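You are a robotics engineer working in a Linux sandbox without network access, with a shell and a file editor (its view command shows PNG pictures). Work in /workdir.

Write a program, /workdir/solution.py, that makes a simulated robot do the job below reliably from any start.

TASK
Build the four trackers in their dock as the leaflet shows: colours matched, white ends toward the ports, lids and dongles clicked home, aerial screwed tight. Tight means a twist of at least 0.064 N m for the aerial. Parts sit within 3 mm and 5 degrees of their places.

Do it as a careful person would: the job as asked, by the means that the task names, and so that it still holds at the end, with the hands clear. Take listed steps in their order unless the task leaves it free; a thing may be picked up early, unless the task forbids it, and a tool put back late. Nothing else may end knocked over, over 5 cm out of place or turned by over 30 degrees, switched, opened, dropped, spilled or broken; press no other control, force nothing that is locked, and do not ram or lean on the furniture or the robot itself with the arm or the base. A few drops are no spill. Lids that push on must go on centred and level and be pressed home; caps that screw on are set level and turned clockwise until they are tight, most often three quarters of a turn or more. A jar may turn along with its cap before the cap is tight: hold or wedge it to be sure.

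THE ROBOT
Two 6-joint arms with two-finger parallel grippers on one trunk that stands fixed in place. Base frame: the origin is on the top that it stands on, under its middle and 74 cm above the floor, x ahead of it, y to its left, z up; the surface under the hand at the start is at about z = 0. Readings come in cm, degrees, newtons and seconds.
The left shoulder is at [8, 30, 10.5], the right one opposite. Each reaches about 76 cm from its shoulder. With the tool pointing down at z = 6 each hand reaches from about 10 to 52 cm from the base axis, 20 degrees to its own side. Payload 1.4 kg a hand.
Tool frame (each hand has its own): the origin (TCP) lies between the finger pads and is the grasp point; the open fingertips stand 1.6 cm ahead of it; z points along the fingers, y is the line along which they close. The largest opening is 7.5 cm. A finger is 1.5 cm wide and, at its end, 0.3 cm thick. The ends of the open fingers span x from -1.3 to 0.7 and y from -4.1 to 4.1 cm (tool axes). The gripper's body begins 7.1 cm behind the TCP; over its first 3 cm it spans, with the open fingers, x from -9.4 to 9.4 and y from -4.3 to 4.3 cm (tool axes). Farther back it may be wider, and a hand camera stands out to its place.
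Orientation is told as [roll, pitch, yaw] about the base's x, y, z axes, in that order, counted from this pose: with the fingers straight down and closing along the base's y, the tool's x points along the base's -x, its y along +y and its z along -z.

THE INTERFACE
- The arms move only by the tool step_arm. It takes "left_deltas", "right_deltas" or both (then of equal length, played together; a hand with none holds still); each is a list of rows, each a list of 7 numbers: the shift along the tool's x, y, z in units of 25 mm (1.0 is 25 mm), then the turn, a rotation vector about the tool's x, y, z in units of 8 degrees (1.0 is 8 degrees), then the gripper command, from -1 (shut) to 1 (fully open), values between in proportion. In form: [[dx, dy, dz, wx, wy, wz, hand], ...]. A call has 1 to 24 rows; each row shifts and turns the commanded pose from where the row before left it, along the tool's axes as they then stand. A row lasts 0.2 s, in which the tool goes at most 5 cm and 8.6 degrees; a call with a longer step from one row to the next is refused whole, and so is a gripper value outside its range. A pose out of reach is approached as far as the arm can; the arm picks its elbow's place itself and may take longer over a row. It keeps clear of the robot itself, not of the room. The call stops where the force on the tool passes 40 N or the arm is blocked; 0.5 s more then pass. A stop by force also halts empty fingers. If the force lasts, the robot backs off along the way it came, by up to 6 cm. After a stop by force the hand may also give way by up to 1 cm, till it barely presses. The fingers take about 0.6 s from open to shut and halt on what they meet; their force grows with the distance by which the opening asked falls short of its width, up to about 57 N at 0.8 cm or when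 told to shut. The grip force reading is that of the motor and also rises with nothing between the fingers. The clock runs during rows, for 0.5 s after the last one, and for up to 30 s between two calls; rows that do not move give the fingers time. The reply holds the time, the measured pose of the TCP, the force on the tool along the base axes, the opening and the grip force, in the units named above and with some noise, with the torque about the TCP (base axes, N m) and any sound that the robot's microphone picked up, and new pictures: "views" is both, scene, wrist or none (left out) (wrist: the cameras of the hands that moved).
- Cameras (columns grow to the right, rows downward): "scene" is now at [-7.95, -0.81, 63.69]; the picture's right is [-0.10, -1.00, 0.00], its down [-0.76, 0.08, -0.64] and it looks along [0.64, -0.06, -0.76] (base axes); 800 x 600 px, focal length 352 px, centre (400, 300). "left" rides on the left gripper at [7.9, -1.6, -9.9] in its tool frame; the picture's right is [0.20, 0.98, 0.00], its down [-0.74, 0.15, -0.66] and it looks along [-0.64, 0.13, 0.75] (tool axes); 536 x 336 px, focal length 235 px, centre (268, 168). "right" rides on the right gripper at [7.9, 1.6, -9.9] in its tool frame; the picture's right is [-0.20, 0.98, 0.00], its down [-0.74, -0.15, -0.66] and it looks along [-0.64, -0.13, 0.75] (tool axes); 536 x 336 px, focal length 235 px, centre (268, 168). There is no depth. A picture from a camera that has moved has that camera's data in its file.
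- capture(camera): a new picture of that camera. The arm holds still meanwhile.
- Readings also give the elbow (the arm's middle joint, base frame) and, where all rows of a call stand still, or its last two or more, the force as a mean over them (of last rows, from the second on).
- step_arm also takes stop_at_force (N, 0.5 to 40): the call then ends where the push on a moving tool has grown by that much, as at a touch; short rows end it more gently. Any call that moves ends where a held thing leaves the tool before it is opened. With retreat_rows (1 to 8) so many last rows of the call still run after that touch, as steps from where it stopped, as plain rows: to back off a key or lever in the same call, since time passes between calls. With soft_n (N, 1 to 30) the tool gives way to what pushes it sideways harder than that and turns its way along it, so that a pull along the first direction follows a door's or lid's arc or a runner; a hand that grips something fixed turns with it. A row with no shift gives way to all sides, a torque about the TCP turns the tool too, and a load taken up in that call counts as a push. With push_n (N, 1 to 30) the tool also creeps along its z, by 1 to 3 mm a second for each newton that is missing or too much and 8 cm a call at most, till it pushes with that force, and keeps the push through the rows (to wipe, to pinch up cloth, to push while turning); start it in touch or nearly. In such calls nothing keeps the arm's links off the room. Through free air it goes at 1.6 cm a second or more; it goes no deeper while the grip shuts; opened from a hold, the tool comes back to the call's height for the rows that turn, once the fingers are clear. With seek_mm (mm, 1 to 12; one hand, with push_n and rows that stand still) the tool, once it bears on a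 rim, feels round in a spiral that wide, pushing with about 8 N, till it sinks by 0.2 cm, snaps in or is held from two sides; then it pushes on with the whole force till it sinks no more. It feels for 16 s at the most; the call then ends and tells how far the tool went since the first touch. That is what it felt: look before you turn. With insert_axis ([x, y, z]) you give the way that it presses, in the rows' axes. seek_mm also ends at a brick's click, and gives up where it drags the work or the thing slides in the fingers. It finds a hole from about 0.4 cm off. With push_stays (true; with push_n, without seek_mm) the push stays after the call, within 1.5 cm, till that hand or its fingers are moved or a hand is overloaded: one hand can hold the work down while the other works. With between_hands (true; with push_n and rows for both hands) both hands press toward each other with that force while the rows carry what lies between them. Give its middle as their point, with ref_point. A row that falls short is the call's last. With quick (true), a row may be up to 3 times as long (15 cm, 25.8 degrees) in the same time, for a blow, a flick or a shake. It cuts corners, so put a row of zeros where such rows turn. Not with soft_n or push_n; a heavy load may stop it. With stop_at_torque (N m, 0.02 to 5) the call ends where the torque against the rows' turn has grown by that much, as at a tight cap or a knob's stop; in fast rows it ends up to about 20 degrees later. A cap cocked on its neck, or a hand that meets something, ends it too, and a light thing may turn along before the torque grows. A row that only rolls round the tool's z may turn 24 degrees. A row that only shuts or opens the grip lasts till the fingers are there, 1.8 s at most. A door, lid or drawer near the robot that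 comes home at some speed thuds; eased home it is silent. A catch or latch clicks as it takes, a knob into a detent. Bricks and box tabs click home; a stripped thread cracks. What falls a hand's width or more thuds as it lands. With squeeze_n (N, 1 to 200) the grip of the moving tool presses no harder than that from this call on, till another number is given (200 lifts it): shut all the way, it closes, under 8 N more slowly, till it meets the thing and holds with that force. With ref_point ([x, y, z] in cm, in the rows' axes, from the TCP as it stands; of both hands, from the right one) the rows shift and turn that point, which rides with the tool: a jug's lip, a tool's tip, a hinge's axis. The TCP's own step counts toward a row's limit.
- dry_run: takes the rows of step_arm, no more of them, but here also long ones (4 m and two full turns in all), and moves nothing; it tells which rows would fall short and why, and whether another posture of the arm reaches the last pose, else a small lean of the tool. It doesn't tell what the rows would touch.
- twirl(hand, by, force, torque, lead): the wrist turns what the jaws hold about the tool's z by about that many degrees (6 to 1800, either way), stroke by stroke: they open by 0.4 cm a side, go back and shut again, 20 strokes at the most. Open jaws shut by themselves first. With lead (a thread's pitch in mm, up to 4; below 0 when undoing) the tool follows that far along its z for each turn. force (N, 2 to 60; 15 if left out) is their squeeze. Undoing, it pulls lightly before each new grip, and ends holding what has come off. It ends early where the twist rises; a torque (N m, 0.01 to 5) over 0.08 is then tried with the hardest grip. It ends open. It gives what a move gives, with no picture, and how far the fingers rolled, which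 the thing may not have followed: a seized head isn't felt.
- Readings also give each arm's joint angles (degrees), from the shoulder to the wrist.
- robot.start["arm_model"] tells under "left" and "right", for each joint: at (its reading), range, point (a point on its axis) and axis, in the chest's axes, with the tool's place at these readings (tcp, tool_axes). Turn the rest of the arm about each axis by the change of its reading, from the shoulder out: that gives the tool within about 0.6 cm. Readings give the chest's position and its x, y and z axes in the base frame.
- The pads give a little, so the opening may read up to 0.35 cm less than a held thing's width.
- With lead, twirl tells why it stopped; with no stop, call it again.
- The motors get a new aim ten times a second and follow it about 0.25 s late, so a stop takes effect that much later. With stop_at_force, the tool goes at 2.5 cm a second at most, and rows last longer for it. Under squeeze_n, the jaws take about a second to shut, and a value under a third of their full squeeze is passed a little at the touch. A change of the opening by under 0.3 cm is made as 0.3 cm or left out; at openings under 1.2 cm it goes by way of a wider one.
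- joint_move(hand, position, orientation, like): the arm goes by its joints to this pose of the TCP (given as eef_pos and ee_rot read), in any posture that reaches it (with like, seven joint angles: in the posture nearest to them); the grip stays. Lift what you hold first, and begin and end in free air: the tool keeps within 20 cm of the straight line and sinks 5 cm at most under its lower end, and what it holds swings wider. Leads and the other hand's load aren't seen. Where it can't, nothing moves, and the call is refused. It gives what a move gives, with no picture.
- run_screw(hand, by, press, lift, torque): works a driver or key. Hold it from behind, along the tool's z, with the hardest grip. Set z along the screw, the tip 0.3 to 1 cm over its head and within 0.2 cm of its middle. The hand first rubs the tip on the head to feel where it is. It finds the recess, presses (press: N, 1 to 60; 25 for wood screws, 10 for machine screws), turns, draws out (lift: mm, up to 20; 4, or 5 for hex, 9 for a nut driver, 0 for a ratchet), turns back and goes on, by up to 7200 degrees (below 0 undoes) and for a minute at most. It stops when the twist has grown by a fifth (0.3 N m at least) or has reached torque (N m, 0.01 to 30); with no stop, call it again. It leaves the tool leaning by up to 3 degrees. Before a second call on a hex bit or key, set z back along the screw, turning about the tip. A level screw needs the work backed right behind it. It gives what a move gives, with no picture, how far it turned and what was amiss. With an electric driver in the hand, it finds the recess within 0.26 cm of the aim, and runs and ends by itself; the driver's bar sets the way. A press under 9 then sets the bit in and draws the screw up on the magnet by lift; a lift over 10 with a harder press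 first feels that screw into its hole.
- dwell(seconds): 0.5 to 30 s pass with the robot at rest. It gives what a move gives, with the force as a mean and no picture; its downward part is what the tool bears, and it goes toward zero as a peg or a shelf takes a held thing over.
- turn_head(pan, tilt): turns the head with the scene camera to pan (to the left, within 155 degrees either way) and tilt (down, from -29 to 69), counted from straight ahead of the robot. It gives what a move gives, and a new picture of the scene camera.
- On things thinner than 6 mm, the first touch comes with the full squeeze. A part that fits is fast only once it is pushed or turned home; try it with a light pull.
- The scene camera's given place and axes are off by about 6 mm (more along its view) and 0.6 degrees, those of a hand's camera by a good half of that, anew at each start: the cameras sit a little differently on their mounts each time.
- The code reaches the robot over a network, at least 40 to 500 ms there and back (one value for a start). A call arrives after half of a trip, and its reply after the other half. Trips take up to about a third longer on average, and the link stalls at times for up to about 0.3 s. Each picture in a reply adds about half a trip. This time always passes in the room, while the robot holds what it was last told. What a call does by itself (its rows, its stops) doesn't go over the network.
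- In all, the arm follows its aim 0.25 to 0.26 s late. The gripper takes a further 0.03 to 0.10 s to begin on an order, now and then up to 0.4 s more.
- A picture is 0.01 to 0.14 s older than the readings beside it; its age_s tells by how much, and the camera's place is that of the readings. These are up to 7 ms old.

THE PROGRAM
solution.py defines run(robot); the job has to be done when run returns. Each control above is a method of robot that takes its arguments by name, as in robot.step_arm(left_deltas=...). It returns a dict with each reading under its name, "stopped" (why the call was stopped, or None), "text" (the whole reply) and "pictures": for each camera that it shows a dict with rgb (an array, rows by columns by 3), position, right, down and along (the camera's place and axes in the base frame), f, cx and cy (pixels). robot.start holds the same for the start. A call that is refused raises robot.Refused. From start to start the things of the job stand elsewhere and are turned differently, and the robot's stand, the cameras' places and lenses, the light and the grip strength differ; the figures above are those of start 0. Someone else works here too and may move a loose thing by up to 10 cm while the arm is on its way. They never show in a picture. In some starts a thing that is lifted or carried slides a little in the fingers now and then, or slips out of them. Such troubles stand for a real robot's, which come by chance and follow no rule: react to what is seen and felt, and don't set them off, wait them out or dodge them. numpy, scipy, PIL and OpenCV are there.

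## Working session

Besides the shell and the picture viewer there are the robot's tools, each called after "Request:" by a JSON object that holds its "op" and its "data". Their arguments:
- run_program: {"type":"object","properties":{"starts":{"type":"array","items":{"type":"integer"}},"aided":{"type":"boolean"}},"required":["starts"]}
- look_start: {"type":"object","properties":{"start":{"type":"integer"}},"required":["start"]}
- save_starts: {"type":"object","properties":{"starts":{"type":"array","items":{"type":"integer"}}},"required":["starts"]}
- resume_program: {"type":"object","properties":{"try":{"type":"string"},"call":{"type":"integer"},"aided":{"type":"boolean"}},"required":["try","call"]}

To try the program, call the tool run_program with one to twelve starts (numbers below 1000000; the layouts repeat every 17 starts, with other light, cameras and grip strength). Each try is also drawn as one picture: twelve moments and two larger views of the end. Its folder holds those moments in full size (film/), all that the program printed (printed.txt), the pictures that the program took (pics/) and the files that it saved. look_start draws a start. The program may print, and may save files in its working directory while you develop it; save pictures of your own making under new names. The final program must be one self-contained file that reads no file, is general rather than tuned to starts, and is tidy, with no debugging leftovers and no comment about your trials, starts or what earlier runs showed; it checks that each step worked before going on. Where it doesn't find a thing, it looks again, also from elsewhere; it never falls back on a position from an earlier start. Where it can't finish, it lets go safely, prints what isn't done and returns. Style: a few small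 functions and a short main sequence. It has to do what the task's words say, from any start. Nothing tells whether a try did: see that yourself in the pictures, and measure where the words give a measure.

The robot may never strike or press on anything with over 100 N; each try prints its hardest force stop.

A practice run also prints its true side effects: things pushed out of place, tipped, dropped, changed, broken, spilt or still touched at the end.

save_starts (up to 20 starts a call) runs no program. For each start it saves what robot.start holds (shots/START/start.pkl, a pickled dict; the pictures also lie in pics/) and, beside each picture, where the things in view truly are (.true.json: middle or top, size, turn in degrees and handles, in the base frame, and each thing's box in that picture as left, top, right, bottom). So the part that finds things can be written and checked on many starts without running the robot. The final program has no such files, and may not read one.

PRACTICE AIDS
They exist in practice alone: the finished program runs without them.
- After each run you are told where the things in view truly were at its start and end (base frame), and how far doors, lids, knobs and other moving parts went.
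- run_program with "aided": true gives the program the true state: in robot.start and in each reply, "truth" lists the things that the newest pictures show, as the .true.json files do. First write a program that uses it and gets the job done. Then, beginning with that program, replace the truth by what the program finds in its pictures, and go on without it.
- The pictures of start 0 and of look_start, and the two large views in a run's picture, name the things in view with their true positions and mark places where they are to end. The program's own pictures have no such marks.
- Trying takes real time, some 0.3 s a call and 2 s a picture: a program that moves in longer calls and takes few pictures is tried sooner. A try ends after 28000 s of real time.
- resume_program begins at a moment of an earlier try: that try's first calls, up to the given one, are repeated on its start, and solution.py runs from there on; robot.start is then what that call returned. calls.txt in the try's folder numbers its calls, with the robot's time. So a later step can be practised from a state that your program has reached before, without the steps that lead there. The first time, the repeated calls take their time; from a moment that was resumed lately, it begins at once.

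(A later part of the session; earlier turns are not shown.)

```bash
cd /workdir; cat src/3_vision.py
```

```text
# ---------------------------------------------------------------- Fitting a model to a picture

def tone(rgb):
    """Colour with its brightness played down, so that shading counts for less than paint."""
    return rgb - .6 * rgb.mean(-1, keepdims=True)


def tint(rgb):
    """Colour as saturation plus a little log brightness; the table's is zero."""
    light = rgb.mean(-1, keepdims=True)
    return (rgb - light) / (light + .12) + .25 * np.log(light + .05)


def sample(image, uv):
    if not uv.size:
        return np.zeros(uv.shape[:-1] + image.shape[2:])
    flat = uv.reshape(-1, uv.shape[-2], 2).astype(np.float32)
    return cv2.remap(image, flat, None, cv2.INTER_LINEAR).reshape(uv.shape[:-1] + image.shape[2:])


class Shot:
    """A picture, balanced on the table's colour, with its camera's pose and a mask of what the robot leaves free."""

    def __init__(self, picture, camera, hidden=()):
        self.camera, self.T = camera, camera()
        self.f, self.centre = picture['f'], np.array([picture['cx'], picture['cy']]) - .5
        rgb = picture['rgb'].astype(np.float32)
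        self.free = np.zeros(rgb.shape[:2], np.float32)
        self.free[3:-3, 3:-3] = 1
        self.free = self.without(hidden)
        few = rgb[::4, ::4][self.free[::4, ::4] > 0]
        pale = few[few.min(1) >= min(.74, np.median(few.min(1) / (few.max(1) + 1))) * few.max(1)]
        self.rgb = rgb / np.median(pale[pale.sum(1) >= np.percentile(pale.sum(1), 55)], 0)
        self.tone = tone(self.rgb)

    def pixels(self, points):
        p = apply(inv(self.T), points)
        return p[..., :2] / np.maximum(p[..., 2:], .5) * self.f + self.centre

    def rays(self, uv):
        return unit(np.c_[(uv - self.centre) / self.f, np.ones(len(uv))]) @ self.T[:3, :3].T

    def shows(self, points):
        """The share of these points that is in view."""
        return np.mean(sample(self.free, self.pixels(points)[None])[0] * (apply(inv(self.T), points)[:, 2] > 1))

    def without(self, bodies):
        """The free mask, less the hulls of these sets of points."""
        free = self.free.copy()
        for points in bodies:
            points = points[apply(inv(self.T), points)[:, 2] > .5]
            if len(points):
                hull = cv2.convexHull(self.pixels(points).round().astype(np.int32))
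                cv2.fillConvexPoly(free, hull, 0)
                cv2.polylines(free, [hull], True, 0, 5)
        return free


def render(scene, eye, rays):
    depth, colour = np.full(len(rays), 1e5), np.ones((len(rays), 3))
    for model, T in scene:
        d, c = model.cast(T, eye, rays)
        colour[d < depth], depth = c[d < depth], np.minimum(d, depth)
    return depth, colour


def expected_edges(shot, model, T, others):
    """The model's points that should show as edges, their normals in the picture, and the steps in tone there."""
    eye, points = shot.T[:3, 3], apply(T, model.points)
    uv = shot.pixels(points)
    keep = sample(shot.free, uv[None])[0] > .99
    uv, points = uv[keep], points[keep]
    across = unit(shot.pixels(points + .01 * model.tangents[keep] @ T[:3, :3].T) - uv)[:, ::-1] * [1, -1]
    offsets = np.array([-1.4, -.05, .05, 1.4])[:, None, None]
    depth, colour = render([(model, T), *others], eye, shot.rays((uv + offsets * across).reshape(-1, 2)))
    depth, colour = depth.reshape(4, len(uv)), tone(colour).reshape(4, len(uv), 3)
    step = colour[2] - colour[1]
    size = norm(step, axis=1)
    good = ((abs(depth[1:3].min(0) - norm(points - eye, axis=1)) < .08) & (size > .19)
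            & (norm(colour[3] - colour[0] - step, axis=1) < .3 * size))
    return points[good], across[good], step[good]


def find_edges(shot, uv, across, step, reach):
    """Looks across each expected edge for its step; gives where that lies, and whether it was found."""
    s = np.arange(-reach - 1.25, reach + 1.26, .25)
    line = uv[:, None] + s[:, None] * across[:, None]
    profile = sum(sample(shot.tone, line + k * across[:, None, ::-1] * [1, -1]) for k in (-1, 0, 1)) / 3
    change, s, size = profile[:, 8:] - profile[:, :-8], s[4:-4], norm(step, axis=1)
    rise = (change * unit(step)[:, None]).sum(2)
    merit = np.minimum(rise, size[:, None]) + .1 * rise - .5 * np.sqrt(np.maximum((change ** 2).sum(2) - rise ** 2, 0))
    peak = (rise[:, 1:-1] >= rise[:, 2:]) & (rise[:, 1:-1] > rise[:, :-2]) & (sample(shot.free, line)[:, 5:-5] > .99)
    k, i = np.arange(len(uv)), np.where(peak, merit[:, 1:-1] * (1 - .4 * (s[1:-1] / reach) ** 2), -1).argmax(1) + 1
    window = np.clip(i[:, None] + np.arange(-4, 5), 0, len(s) - 1)
    weight = np.maximum(rise[k[:, None], window] - .6 * rise[k, i][:, None], 1e-9)
    offset = (weight * s[window]).sum(1) / weight.sum(1)
    return uv + offset[:, None] * across, peak[k, i - 1] & (merit[k, i] > .02 + .12 * size)


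def doubt(*spread):
    """The covariance of a pose that may be off by so many cm along, and so many degrees about, its axes."""
    return np.diag(np.r_[spread[:3], np.radians(spread[3:])] ** 2)


def sweep(shot, edges, pivot, covariance):
    """Tries many random moves about a pivot, ever finer; gives the pivot's pose that meets the edges best."""
    points, across, step = (a[::1 + len(a) // 150] for a in edges)
    points, root, best = apply(inv(pivot), points), np.linalg.cholesky(covariance), np.zeros(6)
    for scale, gap, count in ((1.2, 3.5, 2000), (.35, 2.2, 700), (.12, 1.5, 300)):
        draws = np.vstack([best, best + scale * rng.normal(size=(count, 6))])
        moves = draws @ root.T
        moved = points @ Rotation.from_rotvec(moves[:, 3:]).as_matrix().transpose(0, 2, 1) + moves[:, None, :3]
        uv = shot.pixels(apply(pivot, moved))
        change = sample(shot.tone, uv + gap * across) - sample(shot.tone, uv - gap * across)
        merit = np.maximum(1 - norm(change - .85 * step, axis=2) / norm(step, axis=1), 0) * sample(shot.free, uv)
        best = draws[(merit.mean(1) - .002 * (draws ** 2).sum(1)).argmax()]
    return pivot @ pose(root @ best)


def fit(shot, edges_at, T, covariance, pivot=None):
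    """Fits a pose near T to the edges in a picture. The covariance is that of the pivot, a frame fixed to it.

    Gives the pose, the share of edges that agree, and the information about the pivot's pose.
    """
    prior = shift(*T[:3, 3]) if pivot is None else pivot
    pivot, offset, firmness = prior, inv(prior) @ T, inv(covariance)
    for reach in (0, 3.5, 2, 1.5):
        edges = edges_at(pivot @ offset)
        if len(edges[0]) < 6:
            return T, 0., np.zeros((6, 6))
        if not reach:
            pivot = sweep(shot, edges, pivot, covariance)
            continue
        points, across = apply(inv(pivot), edges[0]), edges[1]
        target, found = find_edges(shot, shot.pixels(edges[0]), across, edges[2], reach)
        for scale in np.geomspace(reach / 2, max(.4, reach / 6), 5):
            to_camera = inv(shot.T) @ pivot
            p = apply(to_camera, points)
            miss = ((shot.pixels(apply(pivot, points)) - target) * across).sum(1)
            pull = np.c_[across, -(across * p[:, :2]).sum(1) / p[:, 2]] * shot.f / p[:, 2:] @ to_camera[:3, :3]
            J = np.c_[pull, np.cross(points, pull)]
            weight = found / (1 + (miss / scale) ** 2) ** 2 / (2 * scale) ** 2
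            information = J.T * weight @ J
            gradient = J.T @ (weight * miss) + firmness @ vector(inv(prior) @ pivot)
            pivot = pivot @ pose(-np.linalg.solve(information + firmness, gradient))
    return pivot @ offset, np.mean(found & (abs(miss) < .8)), information


def fit_model(shot, model, T, covariance, others=(), pivot=None):
    return fit(shot, lambda T: expected_edges(shot, model, T, others), T, covariance, pivot)


def resemblance(seen, colour, strictness=1):
    """From 1 down to 0. Pale colours are told by their tinge, since a shadow changes their brightness."""
    light = np.array([seen.mean(), colour.mean()]) + .1
    tinge = (np.array([seen, colour]) + .1) / light[:, None] - 1
    off = strictness * norm(tinge[0] - tinge[1]) / (.03 + .04 / light[1] + .4 * norm(tinge[1]))
    return 1 / (1 + off ** 2 + (np.log(light[0] / light[1]) / .6) ** 2)


def likeness(shot, model, T):
    """How well the colours of a model's upper faces agree with the picture; small marks count for more than their area."""
    above, eye = T[:3, 3] + [0, 0, 1000], shot.T[:3, 3]
    rays = unit(grid(*[np.linspace(-1, 1, 41) * norm(model.half)] * 2, [-1000]))
    depth, colour = model.cast(T, above, rays)
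    patches = np.float32(colour.sum(1) * (depth < 1e5)).reshape(41, 41)
    inner = (cv2.morphologyEx(patches, cv2.MORPH_GRADIENT, np.ones((3, 3))).ravel() == 0) & (depth < 1e5)
    points, colour = above + rays[inner] * depth[inner, None], colour[inner]
    uv = shot.pixels(points)[None]
    free = sample(shot.free, uv)[0] > .99
    shown = free & (abs(model.cast(T, eye, unit(points - eye))[0] - norm(points - eye, axis=1)) < .05)
    seen, patches = sample(shot.rgb, uv)[0], [shown & (colour == c).all(1) for c in np.unique(colour[shown], axis=0)]
    marks = [resemblance(np.median(seen[patch], 0), colour[patch][0]) for patch in patches]
    return np.average(marks, weights=np.sqrt(np.sum(patches, 1))) * min(1, .3 + free.mean()) if marks else 0.


def merits(shot, model, poses, others=()):
    """How well each of several poses explains the patches of a picture in which they differ."""
    corners = np.vstack([shot.pixels(apply(T, CORNERS * model.half)) for T in poses])
    uv = grid(*np.linspace(corners.min(0) - 5, corners.max(0) + 5, 60).T)
    uv, area = uv[sample(shot.free, uv[None])[0] > .99], np.prod(uv[61] - uv[0])
    seen, merit = sample(shot.rgb, uv[None])[0], np.zeros(len(poses))
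    colours = np.stack([render([(model, T), *others], shot.T[:3, 3], shot.rays(uv))[1] for T in poses], 1)
    bare = (colours == 1).all((1, 2)) & (seen.min(1) > .75 * seen.max(1))
    table = np.median(seen[bare], 0) if bare.any() else 1
    for patch in np.unique(colours, axis=0):
        here = seen[(colours == patch).all((1, 2))]
        marks = [resemblance(np.median(here, 0) / table, colour, 2.2) for colour in patch]
        merit += np.log(marks) * len(here) / (len(here) + 40 / area)
    return merit


def recognise(shot, name, T, covariance, others=()):
    """Fits a thing near T, and finds out which way round it lies."""
    model = MODELS[name]
    T, agreed, _ = fit_model(shot, model, T, covariance, others)
    poses = [T @ twin for twin in twins(name[0])]
    merit = merits(shot, model, poses, others) if agreed and len(poses) > 1 else [0]
    if max(merit) > merit[0] + .15:
        T, agreed, _ = fit_model(shot, model, poses[np.argmax(merit)], doubt(.15, .15, .12, .7, .7, 3), others)
    return Thing(name, T, np.sqrt(agreed) * likeness(shot, model, T))


def right_way_up(shot, model, T):
    """Only a part's top bears print: above 0 if the face in view agrees with that, below 0 if not, 0 if neither shows."""
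    facing = unit(shot.T[:3, 3] - T[:3, 3]) @ T[:3, 2]
    points = apply(T, grid(np.linspace(-.9, .9, 19), np.linspace(-1.1, .5, 17), [np.sign(facing) * model.half[2]]))
    contrast = np.log(sample(shot.rgb, shot.pixels(points)[None])[0].mean(1) + .1).std()
    return facing * (min(contrast, .24) - .12) * (abs(facing) > .35 and shot.shows(points) > .95)


def camera_mount(picture, name):
    """The hand camera's pose on the tool, from the outline of the open fingers."""
    shot = Shot(picture, shift)
    lines = [(1, 2, .1, .9, 8), (2, 3, .1, .55, 8), (4, 0, .3, .7, 3), (5, 4, .4, .94, 12), (0, 1, .5, .5, 1)]
    points, tangents = np.array([((FINGER[a] + t * (FINGER[b] - FINGER[a]) + [0, 3.75, 0]) * [1, s, 1],
                                  (FINGER[b] - FINGER[a]) * [s, 1, s])
                                 for s in (-1, 1) for a, b, *span in lines for t in np.linspace(*span)]).transpose(1, 0, 2)

    def edges_at(T):
        across = unit(shot.pixels(apply(T, points + .01 * tangents)) - shot.pixels(apply(T, points)))[:, ::-1] * [1, -1]
        return apply(T, points), across, np.full((len(points), 3), .25)
    T, quality, _ = fit(shot, edges_at, inv(MOUNT[name]), doubt(.2, .2, .45, .18, .18, .18), np.eye(4))
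    return inv(T), quality


# ---------------------------------------------------------------- Finding things anywhere in a picture

CELL = .2
PLAN = np.stack(np.meshgrid(np.arange(-26, 82, CELL), np.arange(-86, 86, CELL), [0.], indexing='ij'), -1)[:, :, 0]
PALETTE = {**HUES, 'wood': WOOD, 'dark': (.3, .3, .33), 'table': (1, 1, 1), 'shade': (.72, .72, .72), 'tan': (1, .88, .7)}
BARE = list(PALETTE).index('table')  # this colour and those after it are the table's


class PlanView:
    """A picture laid flat on a level plane, with each cell named after the nearest colour of the palette."""

    def __init__(self, shot, height, hidden=(), region=True):
        self.shot, self.points = shot, PLAN + [0, 0, height]
        uv, ahead = shot.pixels(self.points), (self.points - shot.T[:3, 3]) @ shot.T[:3, 2] > 1
        self.free = (sample(shot.without(hidden), uv) > .99) & ahead & region
        self.tint, self.label = np.zeros(PLAN.shape, np.float32), np.full(PLAN.shape[:2], -1)
        self.tint[self.free] = seen = tint(sample(shot.rgb, uv)[self.free])
        shades = tint(np.array(list(PALETTE.values())))
        self.label[self.free] = ((shades ** 2).sum(1) - 2 * seen @ shades.T).argmin(1)

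    def blobs(self, colour, least, most):
        """The cells of each patch of a colour whose area lies between these bounds."""
        mask = cv2.morphologyEx(np.uint8(self.label == list(PALETTE).index(colour)), cv2.MORPH_OPEN, np.ones((2, 2)))
        _, index, stats, _ = cv2.connectedComponentsWithStats(cv2.morphologyEx(mask, cv2.MORPH_CLOSE, np.ones((3, 3))))
        return [np.argwhere(index[i:i + h, j:j + w] == n) + [i, j]
                for n, (j, i, w, h, area) in enumerate(stats) if n and least < area * CELL ** 2 < most]

    def draw(self, model, T, border=1):
        """How a model would show: the first cell of its window, which cells it covers, and their tints."""
        eye, corners = self.shot.T[:3, 3], apply(T, CORNERS * model.half)
        flat = eye + (corners - eye) * ((self.points[0, 0, 2] - eye[2]) / np.minimum(corners[:, 2:] - eye[2], -3))
        cells = np.clip((flat - PLAN[0, 0])[:, :2] / CELL, border, np.array(PLAN.shape[:2]) - border - 2).astype(int)
        first, last = cells.min(0) - border, cells.max(0) + border + 2
        points = self.points[first[0]:last[0], first[1]:last[1]]
        depth, colour = model.cast(T, eye, unit(points.reshape(-1, 3) - eye))
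        covered = (depth < 1e5).reshape(points.shape[:2])
        return first, covered, tint(colour * .9).reshape(points.shape) * covered[..., None]

    def window(self, first, size):
        return slice(first[0], first[0] + size[0]), slice(first[1], first[1] + size[1])

    def background(self, window):
        bare = self.tint[window][self.label[window] >= BARE]
        return np.median(bare, 0) if len(bare) else np.zeros(3)

    def match(self, model, T, cells):
        """Slides a model over a patch: gives how much of the picture it explains at best, and its pose there."""
        first, covered, tints = self.draw(model, T)
        play = np.maximum((np.ptp(cells, axis=0) - covered.shape) // 2, 0) + 9
        start = np.maximum(first - play, 0)
        window = self.window(start, covered.shape + 2 * play)
        picture = np.dstack([self.tint[window] - self.background(window), np.ones_like(self.free[window])])
        template = np.dstack([2 * tints, -(tints ** 2).sum(2)])
        gain = cv2.matchTemplate(np.float32(picture * self.free[window][..., None]), np.float32(template), cv2.TM_CCORR)
        best = np.unravel_index(gain.argmax(), gain.shape)
        return gain.max(), shift(*(start + best - first) * CELL) @ T

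    def erase(self, model, T):
        first, covered, _ = self.draw(model, T, 3)
        window, near = self.window(first, covered.shape), cv2.dilate(np.uint8(covered), np.ones((5, 5))) > 0
        self.free[window][near], self.label[window][near] = False, -1


def explain(view, cells, names, tumbled):
    """The thing, out of these, that explains a patch best."""
    eye, middle = view.shot.T[:3, 3], view.points[tuple(cells.T)].mean(0)
    found = []
    for name in names:
        for unusual, rest in enumerate(resting_poses(name)[:None if tumbled else 1]):
            place = eye + (middle - eye) * (rest[2, 3] - eye[2]) / (middle[2] - eye[2])
            yaws = range(0, {'rack': 360, 'aerial': 1 if rest[2, 2] > .9 else 360}.get(name[0], 180), 18)
            tries = [view.match(MODELS[name], shift(*place[:2]) @ turn('z', yaw) @ rest, cells) for yaw in yaws]
            found.append((*max(tries, key=lambda t: t[0]), name, unusual))
    best = max(gain for gain, *_ in found)
    things = [(recognise(view.shot, name, T, doubt(.25, .25, .12, .7, .7, 5)), unusual)
              for gain, T, name, unusual in found if gain > .85 * best]
    return max(things, key=lambda pair: pair[0].quality - .15 * bool(pair[1]), default=[None])[0]


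def find_things(view, known=(), tumbled=False):
    """The loose things on the table, other than the known ones."""
    for thing in known:
        view.erase(thing.model, thing.T)
    searches = [('wood', 12, 110, [('rack', None)])]
    searches += [(colour, 7, 60, [('shell', colour), ('dongle', colour)]) for colour in HUES]
    searches += [('dark', 4, 110, [('lid', None), ('battery', None), ('aerial', None)])] * 2
    searches += [(colour, 1.5, 14, [('dongle', colour)]) for colour in HUES]
    things, tried = [], set()
    for colour, least, most, names in searches:
        for cells in view.blobs(colour, least, most):
            if (key := (*cells[0], len(cells))) not in tried and view.free[tuple(cells.T)].mean() > .6:
                tried.add(key)
                thing = explain(view, cells, names, tumbled)
                if thing and thing.quality > .45:
                    things.append(thing)
                    view.erase(thing.model, thing.T)
    return things


def find_dock(shot):
    """Takes each coloured patch for one of the dock's marks, at every heading. Gives a pose and its merit."""
    view = PlanView(shot, DOCK_TOP)
    marks = {colour: [(x, -5.9), (x - 1.425, PORT_Y), (x + 1.425, PORT_Y)] for colour, x in BAYS.items()}
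    probes = [(p, HUES[colour]) for colour in BAYS for p in marks[colour] + [(BAYS[colour] + s, -5.9) for s in (-1.4, 1.4)]]
    probes += [(p, GREY) for p in product((-13.6, -7, 0, 7, 13.6), (-5.7, 2))]
    points, wanted = np.array([p for p, _ in probes]), tint(np.array([c for _, c in probes]))
    turns = np.array([turn('z', yaw)[:2, :2].T for yaw in np.arange(0, 360, 1.5)])
    best = np.eye(4), 0.
    for colour in BAYS:
        for cells, mark in product(view.blobs(colour, .6, 8), marks[colour]):
            middle = PLAN[tuple(cells.T)].mean(0)[:2]
            seen = sample(view.tint, (((points - mark) @ turns + middle - PLAN[0, 0, :2]) / CELL)[..., ::-1])
            merit = np.exp(-(norm(seen - wanted, axis=2) / .4) ** 2).mean(1)
            if merit.max() > best[1]:
                best = shift(*middle, DOCK_TOP) @ turn('z', 1.5 * merit.argmax()) @ shift(*-np.array(mark)), merit.max()
    return best


def find_leaflet(shot):
    """Searches for the leaflet's pattern of ink. Gives the pose of its foot (y points away) and its merit."""
    light = cv2.GaussianBlur(np.log(shot.rgb.mean(2) + .1), (0, 0), 2.5)
    points = apply(BOARD, np.pad(np.vstack([INK, PAPER]), ((0, 0), (0, 1))))
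    pattern = unit(np.r_[np.full(len(INK), -1 / len(INK)), np.full(len(PAPER), 1 / len(PAPER))])
    tries = grid(np.arange(14, 68, 1.5), np.arange(-48, 48, 1.5), np.arange(-156, -23, 4))
    for step in (.5, .15, 0):
        merit = np.zeros(len(tries))
        for yaw in np.unique(tries[:, 2]):
            these = tries[:, 2] == yaw
            uv = shot.pixels(apply(turn('z', yaw), points) + (tries[these] * [1, 1, 0])[:, None])
            seen, free = sample(light, uv), sample(shot.free, uv)
            seen = (seen - (seen * free).sum(1, keepdims=True) / (free.sum(1, keepdims=True) + 1e-6)) * free
            merit[these] = seen @ pattern / np.hypot(norm(seen, axis=1), .4)
        best = tries[merit.argmax()]
        tries = best + grid(*[range(-5, 6)] * 3) * [step, step, 2.5 * step]
    return shift(*best[:2]) @ turn('z', best[2]), merit.max()



# ---------------------------------------------------------------- Finding a fallen part, however it lies

FACES = np.array([np.eye(4), DOWN, *(turn(axis, angle) for axis in 'yx' for angle in (90, -90))])


def skin(model):
    """Points spread over a model's faces, the outward area that each stands for, and their tints."""
    step, patches = np.sqrt(model.half @ np.roll(model.half, 1)) / 5, []
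    for R in FACES:
        half = abs(R[:2, :3]) @ model.half
        counts = np.ceil(2 * half / step)
        rays = unit(grid(*[(2 * np.arange(n) + 1 - n) / n * h for n, h in zip(counts, half)], [-1000]))
        depth, colour = model.cast(R, [0, 0, 1000], rays)
        points = apply(inv(R), [0, 0, 1000] + rays * depth[:, None])
        patches += [(p, R[2, :3] * np.prod(2 * half / counts), c) for p, c in zip(points[depth < 1e5], tint(.9 * colour[depth < 1e5]))]
    return np.array(patches).transpose(1, 0, 2)


class Evidence:
    """Tells how much of what a known scene leaves unexplained in a picture a part would explain."""

    def __init__(self, shot, scene, tints):
        self.shot, seen = shot, tint(shot.rgb[::2, ::2])
        depth, colour = render(scene, shot.T[:3, 3], shot.rays(2 * grid(*map(range, seen.shape[:2]))[:, ::-1]))
        misfit = lambda tints: np.minimum(norm(seen - tints, axis=2), .4) ** 2
        unexplained = misfit(tint(.9 * colour).reshape(seen.shape))
        too_wide = cv2.morphologyEx(np.uint8(unexplained > .1), cv2.MORPH_OPEN, np.ones((55, 55)))  # the floor, for one
        tints, self.which = np.unique(tints, axis=0, return_inverse=True)
        self.gains = np.float32(np.hstack([(unexplained - misfit(t)) * shot.free[::2, ::2] * (1 - too_wide) for t in tints]))
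        self.depth = np.float32(depth.reshape(seen.shape[:2]))

    def gain(self, points, areas):
        sights, uv = points - self.shot.T[:3, 3], self.shot.pixels(points) / 2
        distance, inside = norm(sights, axis=2), abs(2 * uv[..., 0] / self.depth.shape[1] - 1) < 1
        area = np.maximum(-(areas * sights).sum(2), 0) / distance * inside * (distance < sample(self.depth, uv) + .5)
        return (sample(self.gains, uv + np.outer(self.which, [self.depth.shape[1], 0])) * area).sum(1)


def search_pose(shots, scene, model, near):
    """Climbs by random steps, from many poses resting on the scene around a point, to the one that explains the pictures best."""
    points, areas, tints = skin(model)
    views, rays = [Evidence(shot, scene, tints) for shot in shots], unit(grid(*[np.arange(-22, 22, .25)] * 2, [-1000]))
    relief = np.maximum(1000 + rays[:, 2] * render(scene, near + [0, 0, 1000], rays)[0], 0)
    relief = cv2.erode(np.float32(relief).reshape(176, 176).T, np.ones((3, 3)))

    def merit(rotations, places):
        """A pose is lifted out of the scene; floating and leaning count against it, the more with nothing to lean on."""
        turned = points @ rotations.transpose(0, 2, 1)
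        ground = sample(relief, 4 * (1.3 * turned + (places - near + 22)[:, None])[..., :2]).max(1) < .1
        rest = (sample(relief, 4 * (turned + (places - near + 22)[:, None])[..., :2]) - turned[..., 2]).max(1)
        places[:, 2] = np.maximum(places[:, 2], rest)
        gain = sum(view.gain(turned + places[:, None], areas @ rotations.transpose(0, 2, 1)) for view in views)
        lean = np.minimum(np.arccos(abs(rotations[:, 2]).max(1).clip(0, 1)) / .1, 1)
        return gain * (1 - (.01 + .15 * ground) * lean - .04 * np.minimum(places[:, 2] - rest, 2))

    def yawed(faces):
        return Rotation.from_rotvec(np.outer(rng.uniform(0, 2 * np.pi, len(faces)), [0, 0, 1])).as_matrix() @ FACES[faces, :3, :3]

    places, chains = near + grid(*[np.arange(-15, 15.1, .5)] * 2, [0]), np.arange(120)
    places = places[np.argsort(-merit(yawed(rng.integers(0, 6, len(places))), places))[rng.integers(0, 40, len(chains))]]
    rotations = yawed(chains % 6)
    for scale in np.geomspace(1, .04, 50):
        steps = scale * rng.normal(size=(len(chains), 12, 6)) * [.8, .8, .8, .3, .3, .5] * (np.arange(12) > 0)[:, None]
        steps[..., 3:5] *= (chains >= 36)[:, None, None]  # the first chains stay level
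        turns = Rotation.from_rotvec(steps[..., 3:].reshape(-1, 3)).as_matrix().reshape(-1, 12, 3, 3)
        rotations, places = (turns @ rotations[:, None]).reshape(-1, 3, 3), (places[:, None] + steps[..., :3]).reshape(-1, 3)
        gains = merit(rotations, places).reshape(-1, 12)
        kept = np.argsort(-gains.max(1))[:int(20 + 200 * scale)]
        best = 12 * kept + gains[kept].argmax(1)
        rotations, places, chains = rotations[best], places[best], chains[kept]
    return frame(places[0], *rotations[0].T[1:]), gains.max() / len(shots) / np.prod(model.half) ** (2 / 3)


def fallen(shots, scene, name, near):
    """The part of this name that lies somewhere around a point on the table, if the pictures show it."""
    model = MODELS[name]
    T, merit = search_pose(shots, scene, model, near)
    poses = [T @ twin for twin in twins(name[0])]
    T = poses[sum(merits(shot, model, poses, scene) for shot in shots).argmax()]
    if name[0] in PRINTED and sum(right_way_up(shot, model, T) for shot in shots) < 0:
        T = T @ DOWN
    if name == AERIAL and T[2, 2] < .7:
        T = frame(T[:3, 3], unit(np.cross([0, 0, 1], T[:3, 2])), T[:3, 2])
    thing, standing = Thing(name, T, .7), name[0] in SLIM and T[2, 2] > .98
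    level = thing.levelled()
    lying = T @ inv(level)
    thing.perched = not standing and (lying[2, 2] < .99 or T[2, 3] > level[2, 3] + .4)
    if not thing.perched:
        thing.T = shift(*T[:2, 3], lying[2, 3] * standing) @ turn('z', yaw_of(lying)) @ level
    agreed = max(fit_model(shot, model, thing.T, doubt(.3, .3, .2, 2, 2, 3), scene)[1] for shot in shots)
    return thing if merit > .1 and agreed > .5 else None
```

```bash
cd /workdir; cat src/4_arm.py src/5_cell.py
```

```text
# ---------------------------------------------------------------- An arm

SWEEP = np.array([.45, .4, .35, .2, .15, .1])  # about how far a degree of each joint moves the hand


def wander(ends, clear):
    """A way between two postures: random branches grow from both till they meet, then corners are cut."""
    trees = [[[q]] for q in ends]
    nearest = lambda tree, q: tree[norm((np.array([path[-1] for path in tree]) - q) * SWEEP, axis=1).argmin()]
    for n in range(4000):
        aim = np.average([*ends, [ends[n % 2][0], *PARK[1:]]], 0, rng.random(3) ** 2) + rng.normal(0, [25, 30, 30, 35, 30, 35])
        path = nearest(trees[n % 2], aim)
        step = path[-1] + (aim - path[-1]) * min(1, rng.uniform(2, 14) / norm((aim - path[-1]) * SWEEP))
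        if clear(path[-1], step):
            trees[n % 2].append(path + [step])
            other = nearest(trees[1 - n % 2], step)
            if clear(step, other[-1]):
                way = (path + [step] + other[::-1])[::1 - n % 2 * 2]
                for i in range(len(way)):
                    del way[i + 1:next((j for j in range(len(way) - 1, i + 1, -1) if clear(way[i], way[j])), 0)]
                return way
    raise Trouble('an arm found no clear way')


class Arm:
    """One arm, commanded in the joint angles that it reads; `tool` and `solve` link these to its true poses."""

    def __init__(self, cell, name):
        self.cell, self.name, self.side, self.balls = cell, name, SIDE[name], hand_balls(name)
        self.mount = camera_mount(cell.reply['pictures'][name], name)[0]
        self.command, self.opening, self.held, self.refused = self.reading(), 7.5, None, []
        self.assume(np.zeros(18))

    def assume(self, error):
        """Takes it that the base, the joints' zeros and the hand are off by this much."""
        self.base, self.zeros, self.flange = about([6, 30 * self.side, 10.5], pose(error[:6])), error[6:12], pose(error[12:])

    def read(self, what):
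        return self.cell.reply[f'{self.name}_{what}']

    def reading(self):
        roll, pitch, yaw = self.read('ee_rot')
        return joints(self.side, shift(*self.read('eef_pos')) @ turn('z', yaw) @ turn('y', pitch) @ turn('x', roll) @ DOWN)

    def frames(self, q):
        F = self.base @ np.array(links(self.side, q + self.zeros))
        F[6] = F[6] @ self.flange
        return F

    def tool(self, q=None):
        return self.frames(self.reading() if q is None else q)[6]

    def solve(self, T, force=None, point=None):
        """The joint angles for a true tool pose, at which the tool is to exert a force at a point."""
        q = joints(self.side, inv(self.base) @ T @ inv(self.flange)) - self.zeros
        return q if force is None else q + wind_up(self.side, q, force, point)

    def over(self, T, height, least=1.7):
        """Joint angles for a height over a pose: straight above it where the arm reaches that, else leaning back."""
        for straight in (height, min(height, least)):
            q = self.solve(shift(z=straight) @ T)
            if slack(q) > 2.5:
                break
        return q - [0, np.degrees((height - straight) / norm(T[:2, 3] - [6, 30 * self.side])), 0, 0, 0, 0]

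    def limbs(self, q):
        """The arm as obstacles."""
        F = self.frames(q)
        return [capsule(F[1, :3, 3], F[2, :3, 3], 5), capsule(apply(F[2], [-4, 0, 0]), F[3, :3, 3], 6),
                capsule(F[3, :3, 3], apply(F[6], [-4, 0, -9]), 6), block(F[6] @ shift(0, 0, -5), [9.5, 7, 7], 1)]

    def spread(self, opening):
        return self.balls[:, :3] + self.balls[:, 4:] * [0, opening / 2, 0]

    def clearance(self, q, blocks, opening, load=(), floor=0.):
        """The least gap that the arm, with points of a load, keeps from obstacles and the table."""
        F = self.frames(q)
        hand, radii = apply(F[6], np.vstack([self.spread(opening), *load])), np.r_[self.balls[:, 3], np.zeros(len(load))]
        near = blocks[distances(apply(F[6], [[0, 0, -7]]), blocks)[:, 0] < 21]
        gaps = np.minimum(distances(hand, near).min(0, initial=99), hand[:, 2] - floor) - radii
        limb = np.vstack([np.linspace(apply(F[2], [-4, 0, 0]), F[3, :3, 3], 5), F[[2, 4], :3, 3]])
        return min(gaps.min(), distances(limb, blocks).min() - 4.5)

    def self_clearance(self, q, opening):
        """The gap between the hand and the robot's body, as the robot reckons it for a command."""
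        F = links(self.side, q)
        body = np.array([*KEEP_OUT, block(F[1] @ shift(z=UPPER / 2), [0, 0, UPPER / 2], 3.3)])
        gap = (distances(apply(F[6], self.spread(opening)), body) - self.balls[:, 3]).min()
        return min([gap] + [2 * norm((q - refused) * SWEEP) - 4 for refused in self.refused])

    # Moving

    def play(self, *legs, look=False, lenient=False, **options):
        """Runs straight in the joints through legs, each its end and its least number of rows.

        With `lenient` the move may fall short or end early, as when the arm only presses on something.
        """
        way = [self.command]
        for end, least in legs:
            end = np.clip(end, *LIMITS + [[-1], [1]])
            path = [links(self.side, q)[6] for q in np.linspace(way[-1], end, 9)]
            pace = np.max([apart(a, b) for a, b in zip(path, path[1:])], axis=0) * 8 / [3.2, 7]
            way += list(np.linspace(way[-1], end, max(least, int(pace.max()) + 1) + 1)[1:])
        path, rest = [links(self.side, q)[6] for q in way[:25]], [(q, 1) for q in way[25:]]
        steps = [vector(inv(a) @ b) / ([2.5] * 3 + [np.radians(8)] * 3) for a, b in zip(path, path[1:])]
        rows = {f'{self.name}_deltas': [[*step.tolist(), self.opening / 3.75 - 1] for step in steps]}
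        reply = self.cell.call('step_arm', **rows, **({'views': 'wrist'} if look and not rest else {}), **options)
        self.command = aim = way[len(steps)]
        if reply['stopped'] or 'out of reach' in reply['text']:
            self.anchor()
            if 'left the tool' in reply['text']:
                raise Trouble('it has slipped from the fingers')
            if not lenient and (reply['stopped'] or norm((aim - self.command) * SWEEP) > 1):
                self.refused += [aim] * ("the robot's body" in reply['text'])
                raise Trouble(f"the {self.name} arm stopped: {reply['stopped'] or 'out of reach'}")
            rest = [] if reply['stopped'] else rest or [(self.command, 1)] * look
        if rest:
            return self.play(*rest, look=look, lenient=lenient, **options)
        return self.shot() if look else None

    def grip(self, opening, **options):
        self.opening = min(opening, 7.5)
        return self.play((self.command, 1), **options)

    def anchor(self):
        """Makes the robot's commanded pose agree with `command` again."""
        self.command = self.reading()
        self.cell.call('joint_move', hand=self.name, position=self.read('eef_pos'), orientation=self.read('ee_rot'),
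                       like=self.read('joint angles'))

    def route(self, goal, opening, margin):
        """Joint angles that lead to the goal clear of everything, on as low a way as is found."""
        blocks, ends = self.cell.obstacles(self), np.array([self.command, goal])
        load = apply(self.held.T, CORNERS * self.held.model.half) if self.held else ()
        gap = lambda q: min(self.clearance(q, blocks, opening, load, 1.5), self.self_clearance(q, opening) - .3)
        least, room = np.array([gap(q) for q in ends]) - .1, min(0, slack(self.command) - .1)

        def clear(a, b):
            return all(slack(q) > room and gap(q) > min(margin, *(least + .04 * abs(q - ends).max(1)))
                       for q in rng.permutation(np.linspace(a, b, int(abs(b - a) @ SWEEP) + 2)))

        lifted = [[self.over(self.tool(q), z) for q in ends] for z in (3, 6, 10)]
        raised = [ends - [0, angle, 0, 0, 0, 0] for angle in (12, 25, 40)]
        for vias in [[], *([np.mean(pair, 0)] for pair in lifted), *lifted, *raised, np.c_[ends[:, :1], [PARK[1:]] * 2]]:
            path = [self.command, *vias, goal]
            if all(slack(q) > 0 for q in vias) and all(clear(a, b) for a, b in zip(path, path[1:])):
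                return path[1:]
        return wander(ends, clear)[1:]

    def travel(self, goal, opening=None, margin=1.5, look=False):
        opening = self.opening if opening is None else min(opening, 7.5)
        path = self.route(goal, opening, margin)
        self.opening = opening
        return self.play(*((q, 2) for q in path), look=look)

    def descent(self, T, lag=None):
        """Legs that come down on a pose always in the same way, so that the joints trail by a known lag; and that lag."""
        aside, q = np.array([.9, 0, 0, 0, 1.2, 1.2]), self.solve(T)
        if lag is None:
            lag = np.clip((q - self.solve(shift(z=1) @ T) - aside) / 2, -FRICTION, FRICTION)
        above = [self.over(T, z, 0) + lag for z in (1.5, .6)]
        return [(above[0] + aside, 2), (above[1], 3), (q + lag, 2)], lag

    def hover(self, T, lag=None):
        """Comes down to a pose in free air; gives the picture from there and a better lag."""
        legs, lag = self.descent(T, lag)
        return self.play(*legs, look=True), lag + .6 * (self.solve(T) - self.reading())

    def land(self, T):
        """Comes down to a pose at which the tool touches nothing, and makes up for what it falls short."""
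        self.play(*self.descent(T)[0])
        for _ in range(5):
            miss = (T @ TIP - self.tool() @ TIP)[:3, 3]
            if abs(miss[2]) < .12 and norm(miss) < .3:
                break
            self.play((self.solve(shift(*.8 * miss) @ self.tool(self.command)), 1))

    def touch_down(self):
        """Goes down in small steps till the arm stays behind its command. Tells if that was before the fingers got low."""
        first = None
        while (self.tool() @ TIP)[2, 3] > 1.8:
            self.play((self.solve(shift(z=-.4) @ self.tool(self.command)), 2))
            behind = self.tool()[2, 3] - self.tool(self.command)[2, 3]
            first = behind if first is None else first
            if behind > first + .65:
                return True
        return False

    def rise(self, height, look=False):
        T = self.tool(self.command)
        return self.play(*((self.over(T, z), 2) for z in (min(1.5, height / 2), height)), look=look)

    def shot(self):
        q, width = self.reading(), self.read('width')
        hand = [(FINGER[part] + [0, width / 2, 0]) * [1, s, 1] for s in (-1, 1) for part in ([0, 1, 2, 4, 5, 6], [2, 3, 5, 6])]
        hand.append([[x, y, z] for x, z in ((1, -6.5), (0, -14)) for y in (-6.5, 6.5)])
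        picture = self.cell.reply['pictures'][self.name]
        hidden = [apply(self.tool(q), part) for part in hand] + [outline(self.limbs(q)[0])]
        return Shot(picture, lambda: self.tool(q) @ self.mount, hidden)


# ---------------------------------------------------------------- The robot and what it knows of its surroundings

# How far things may be off at first: the dock (x, y, turn), the head's camera, and each arm's base, zeros and hand.
UNKNOWN = np.r_[3, 3, .05, .5, .5, .9, [.009] * 3,
                np.tile([.3, .3, .3, .015, .015, .005, .5, .7, 1, 1.5, 2.5, 2.5, *[.04] * 3, *[.003] * 3], 2)]
UNEXPLAINED = doubt(.06, .06, .05, .12, .12, .12)
SURE = .6  # the quality from which a sighting is trusted
HEAD_AIMS = [(0, 52), (-45, 52), (45, 52), (-100, 69), (100, 69)]
FROM_BASE = norm(abs(PLAN[..., :2] - [6, 0]) - [0, 30], axis=2)


class Cell:
    """Holds the loose things, the fitted ones (in the dock's frame), and a running estimate of all that is UNKNOWN."""

    def __init__(self, robot):
        self.robot, self.reply, self.sounds, self.setbacks = robot, robot.start, '', 0
        self.arms = [Arm(self, name) for name in SIDE]
        self.loose, self.fitted, self.origin, self.leaflet, self.focus = [], [], None, None, None
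        self.belief, self.variance, self.head = np.zeros(45), np.eye(45), np.eye(4)

    def call(self, control, **arguments):
        try:
            self.reply = getattr(self.robot, control)(**arguments)
        except self.robot.Refused as refusal:
            raise Trouble(f'{control} was refused: {refusal}')
        self.sounds += str(self.reply.get('heard', ''))
        return self.reply

    def assume(self, belief):
        error = belief * UNKNOWN
        self.dock, self.head = self.origin @ pose([*error[:2], 0, 0, 0, error[2]]), pose(error[3:9])
        for arm, part in zip(self.arms, error[9:].reshape(2, 18)):
            arm.assume(part)

    def assembly(self, dock=None):
        """The parts that are in the dock."""
        return [Thing(thing.name, (self.dock if dock is None else dock) @ thing.T) for thing in self.fitted]

    def furniture(self):
        return [block(self.dock @ shift(z=-DOCK_TOP / 2), DOCK.half * [1, 1, .5]),
                block(self.leaflet @ BOARD @ shift(0, 15.3, -3), [21, 15.3, 3]), *STAND]

    def obstacles(self, arm, but=None):
        """What an arm has to keep clear of while the other one is parked."""
        other = self.arms[arm is self.arms[0]]
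        blocks = [b for thing in self.loose + self.assembly() if thing is not but for b in thing.blocks()]
        wall = block(self.leaflet @ shift(0, 31), [150, 10, 90])
        return np.array(blocks + self.furniture() + other.limbs(PARK) + [FOOT[other.name], wall])

    def body(self, *arms):
        blocks = STAND + list(FOOT.values()) + [limb for arm in arms for limb in arm.limbs(arm.reading())]
        return [outline(b) for b in blocks]

    def whim(self):
        """A random cost, so that what has failed is not tried in just the same way again."""
        return rng.uniform(0, 2 * self.setbacks)

    def park(self, but=None):
        for arm in self.arms:
            if arm is not but and abs(arm.command - PARK).max() > 4:
                arm.travel(PARK)

    # Looking

    def sight_dock(self, shot, others=()):
        """Fits the dock in a picture and learns from it. Gives its pose as the picture has it, or None."""
        def expect(belief):
            self.assume(belief)
            return inv(shot.camera()) @ self.dock

        def linearise(belief):
            moved = [expect(belief + step) for step in 1e-3 * np.eye(45)]
            here = expect(belief)
            return here, np.array([vector(inv(here) @ T) for T in moved]).T / 1e-3

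        here, H = linearise(self.belief)
        shot.T, others = shot.camera(), [(thing.model, thing.T) for thing in [*self.assembly(), *others]]
        prior = 3 * (H @ self.variance @ H.T + UNEXPLAINED) + doubt(.2, .2, .1, .2, .2, .4)
        seen, agreed, information = fit_model(shot, DOCK, self.dock, prior, others, self.dock)
        if agreed < .55:
            return None
        seen, noise, belief = inv(shot.T) @ seen, inv(information + 1e-3 * np.eye(6)) + UNEXPLAINED, self.belief
        for again in (True, False):
            gain = self.variance @ H.T @ inv(H @ self.variance @ H.T + noise)
            belief = self.belief + gain @ (vector(inv(here) @ seen) + H @ (belief - self.belief))
            if again:
                here, H = linearise(belief)
        self.belief, self.variance = belief, self.variance - gain @ H @ self.variance + np.diag([1e-5] * 3 + [1e-4] * 42)
        self.assume(belief)
        shot.T = shot.camera()
        return shot.T @ seen

    def notice(self, shot, reach):
        """Brings the loose things up to date with a picture, as far as `reach`. Only a close look rules a thing out."""
        eye, fresh = shot.T[:3, 3], []
        for thing in list(self.loose):
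            distance = norm(thing.T[:3, 3] - eye)
            if distance < reach and not thing.perched and shot.shows(apply(thing.T, thing.model.points)) > .75 - .3 * (thing.kind == 'rack'):
                again = recognise(shot, thing.name, thing.T, doubt(.7, .7, .15, 1, 1, 3), self.around(thing))
                if again.quality > .55:
                    self.loose.remove(thing)
                    fresh.append(again)
                elif distance < 40:
                    thing.quality = min(.6 * thing.quality, 2 * again.quality)
        hidden = [outline(b) for b in self.furniture()[:2]] + [apply(t.T, CORNERS * t.model.half) for t in self.assembly()]
        region = (norm(PLAN - eye, axis=2) < reach) & (FROM_BASE < 72) & (apply(inv(self.leaflet), PLAN)[..., 1] < 20)
        view = PlanView(shot, 1, hidden + self.body(), region)
        self.cover = np.where(view.free & (self.cover <= 0), np.where(view.label >= BARE, 1, -1), self.cover)
        fresh += find_things(view, fresh + [thing for thing in self.loose if thing.quality > SURE], self.setbacks > 0)
        ranked, self.loose = sorted(fresh + self.loose, key=lambda thing: -thing.quality - .2 * (thing in fresh)), []
        for thing in ranked:
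            if thing.quality > (.3 if self.lacks(thing.name) else SURE) and not any(map(thing.overlaps, self.loose)):
                self.loose.append(thing)

    def lacks(self, name, quality=0):
        return sum(thing.name == name and thing.quality > quality for thing in self.loose + self.fitted) < STOCK[name]

    def around(self, thing):
        """The models that may hide a thing or show behind it."""
        near = [t for t in self.loose + self.assembly() if t is not thing and norm(t.T[:3, 3] - thing.T[:3, 3]) < 9]
        return [(t.model, t.T) for t in near] + [(DOCK, self.dock)] * bool(self.off_dock(thing) < 5)

    def off_dock(self, thing):
        return norm(np.maximum(abs(apply(inv(self.dock), thing.T[:3, 3])) - DOCK.half, 0)[:2])

    def head_shot(self, pan, tilt):
        picture = self.call('turn_head', pan=pan, tilt=tilt)['pictures']['scene']
        given = pose(vector(frame(picture['position'], unit(picture['down']), unit(picture['along']))))
        return Shot(picture, lambda: given @ self.head, self.body(*self.arms))

    def survey(self):
        """Looks over the whole table with the head; the arms are parked."""
        shots = [self.head_shot(*aim) for aim in HEAD_AIMS]
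        if self.origin is None or all([self.sight_dock(shot) is None for shot in shots[:3]]):
            (dock, merit), shot = max(((find_dock(shot), shot) for shot in shots), key=lambda found: found[0][1])
            if merit < .45:
                raise Trouble('the dock is not to be seen')
            dock = fit_model(shot, DOCK, dock, doubt(.5, .5, .6, .6, .6, 1.5))[0]
            self.origin = shift(*dock[:2, 3], DOCK_TOP) @ turn('z', yaw_of(dock))
            self.belief[:3], self.variance[:3], self.variance[:, :3] = 0, 0, 0
            self.variance[:3, :3] = np.eye(3)
            for shot in shots[:3]:
                self.sight_dock(shot)
        for shot in shots:
            shot.T = shot.camera()
        self.leaflet = max((find_leaflet(shot) for shot in shots[:3]), key=lambda found: found[1])[0]
        self.cover = np.zeros(PLAN.shape[:2], np.float32)  # 1: bare table, -1: something else, 0: not in any picture
        for shot in shots:
            self.notice(shot, 115)
        if self.lacks(AERIAL) and not self.setbacks:
            self.loose += [Thing(AERIAL, thing.T @ SOCKET, .5) for thing in self.loose if thing.kind == 'rack']

    def viewpoints(self, arm, target, margin, height):
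        """Some postures from which a hand's camera has a point in view, from about this far above."""
        blocks, found = self.obstacles(arm), []
        for _ in range(2500):
            R = turn('z', rng.uniform(0, 360)) @ DOWN @ turn('y', rng.normal(0, 16)) @ turn('x', rng.normal(0, 13))
            camera = R @ arm.mount
            ray = camera[:3, :3] @ [rng.uniform(-.5, .5), rng.uniform(-.45, 0), 1]
            T = shift(*target + ray * rng.uniform(.8, 1.2) * height / min(ray[2], -.01) - camera[:3, 3]) @ R
            q = arm.solve(T)
            if unit(ray)[2] < -.4 and slack(q) > 5 and arm.clearance(q, blocks, 7.5, floor=1.5) > margin:
                found += [q] * bool(arm.self_clearance(q, 7.5) > 2.5)
            if len(found) == 25:
                break
        return sorted(found, key=lambda q: norm(arm.tool(q)[:3, 3] - target))[:15]

    def view_anew(self, arm, target, margin, height, been):
        """A hand's picture of a point, from a side unlike those that the hand has been at."""
        choices = self.viewpoints(arm, target, margin, height)
        if choices:
            self.park(but=arm)
            been.append(max(choices, key=lambda q: min((norm(q - other) for other in been), default=0)))
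            return arm.travel(been[-1], 7.5, margin, look=True)

    def calibrate(self, arm):
        """Shows the dock to a hand's camera from several sides."""
        been, sighted = [], 0
        for _ in range(12):
            shot = self.view_anew(arm, apply(self.dock, [rng.uniform(-8, 8), 0, 0]), 3 if sighted < 2 else 2, 18.5, been)
            sighted += shot is not None and self.sight_dock(shot) is not None
            if sighted == 6:
                return
        if sighted < 3:
            raise Trouble(f'the {arm.name} hand cannot see the dock')

    def locate(self, lost):
        """Looks from three sides for a part that may have fallen or been knocked over near its last known place."""
        near, been, shots = lost.T[:3, 3] * [1, 1, 0], [], []
        for arm in sorted(self.arms, key=lambda arm: -arm.side * near[1]):
            shots = shots or [shot for _ in range(3) if (shot := self.view_anew(arm, near + [0, 0, 2], 3.5, 21, been))]
        known = [thing for thing in self.loose if thing is not lost]
        for shot in shots:
            shot.free = shot.without(self.body() + [outline(self.furniture()[1])])
            self.sight_dock(shot)
        scene = [(DOCK, self.dock), *((t.model, t.T) for t in known + self.assembly() if norm(t.T[:3, 3] - near) < 28)]
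        if shots:
            thing = fallen(shots, scene, lost.name, near)
            self.loose = known + [thing] * bool(thing)

    def explore(self):
        """Looks with a hand at a doubtful thing, or else at the likeliest place that no picture has explained."""
        points, cover = PLAN[::5, ::5], self.cover[::5, ::5]
        known = self.furniture() + list(FOOT.values()) + [b for thing in self.loose for b in thing.blocks()]
        likely = (distances(points.reshape(-1, 3), np.array(known)).min(0) > 2.5).reshape(cover.shape) & (cover <= 0)
        likely = cv2.blur(np.float32(likely & (FROM_BASE[::5, ::5] < 62)), (4, 4)) * (apply(inv(self.leaflet), points)[..., 1] < 10)
        table = cv2.GaussianBlur(cover, (0, 0), 7) / (cv2.GaussianBlur(abs(cover), (0, 0), 7) + .03)
        likely *= np.exp(4 * table - (norm(points - self.dock[:3, 3], axis=2) / 45) ** 2)
        doubtful = [t.T[:3, 3] for t in self.loose if t.quality <= SURE and self.lacks(t.name, SURE) and not t.visited]
        target = doubtful[0] if doubtful else points.reshape(-1, 3)[likely.argmax()]
        self.cover[norm(PLAN - target, axis=2) < 4] = 1
        for thing in self.loose:
            thing.visited |= norm(thing.T[:3, 3] - target) < 1
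        for arm in sorted(self.arms, key=lambda arm: -arm.side * target[1]):
            for q in sorted(self.viewpoints(arm, target, 4, 24), key=lambda q: apart(arm.tool(q), self.dock)[0])[:1]:
                self.park(but=arm)
                return self.notice(arm.travel(q, 7.5, 2.5, look=True), 42)

    def take_stock(self):
        """Looks for all that the head has not made out."""
        for _ in range(8):
            if any(self.lacks(name, SURE) for name in STOCK):
                self.explore()

    def find(self, name):
        """The loose things of this name, fallen ones before all. If none is known, looks again, and from elsewhere."""
        for search in range(12):
            found = [thing for thing in self.loose if thing.name == name]
            if found:
                return [thing for thing in found if thing.perched or thing.upset() or not self.off_dock(thing)][:1] or found
            if search:
                self.explore()
            else:
                self.park()
                self.survey()
        raise Trouble('it is not to be found')
```

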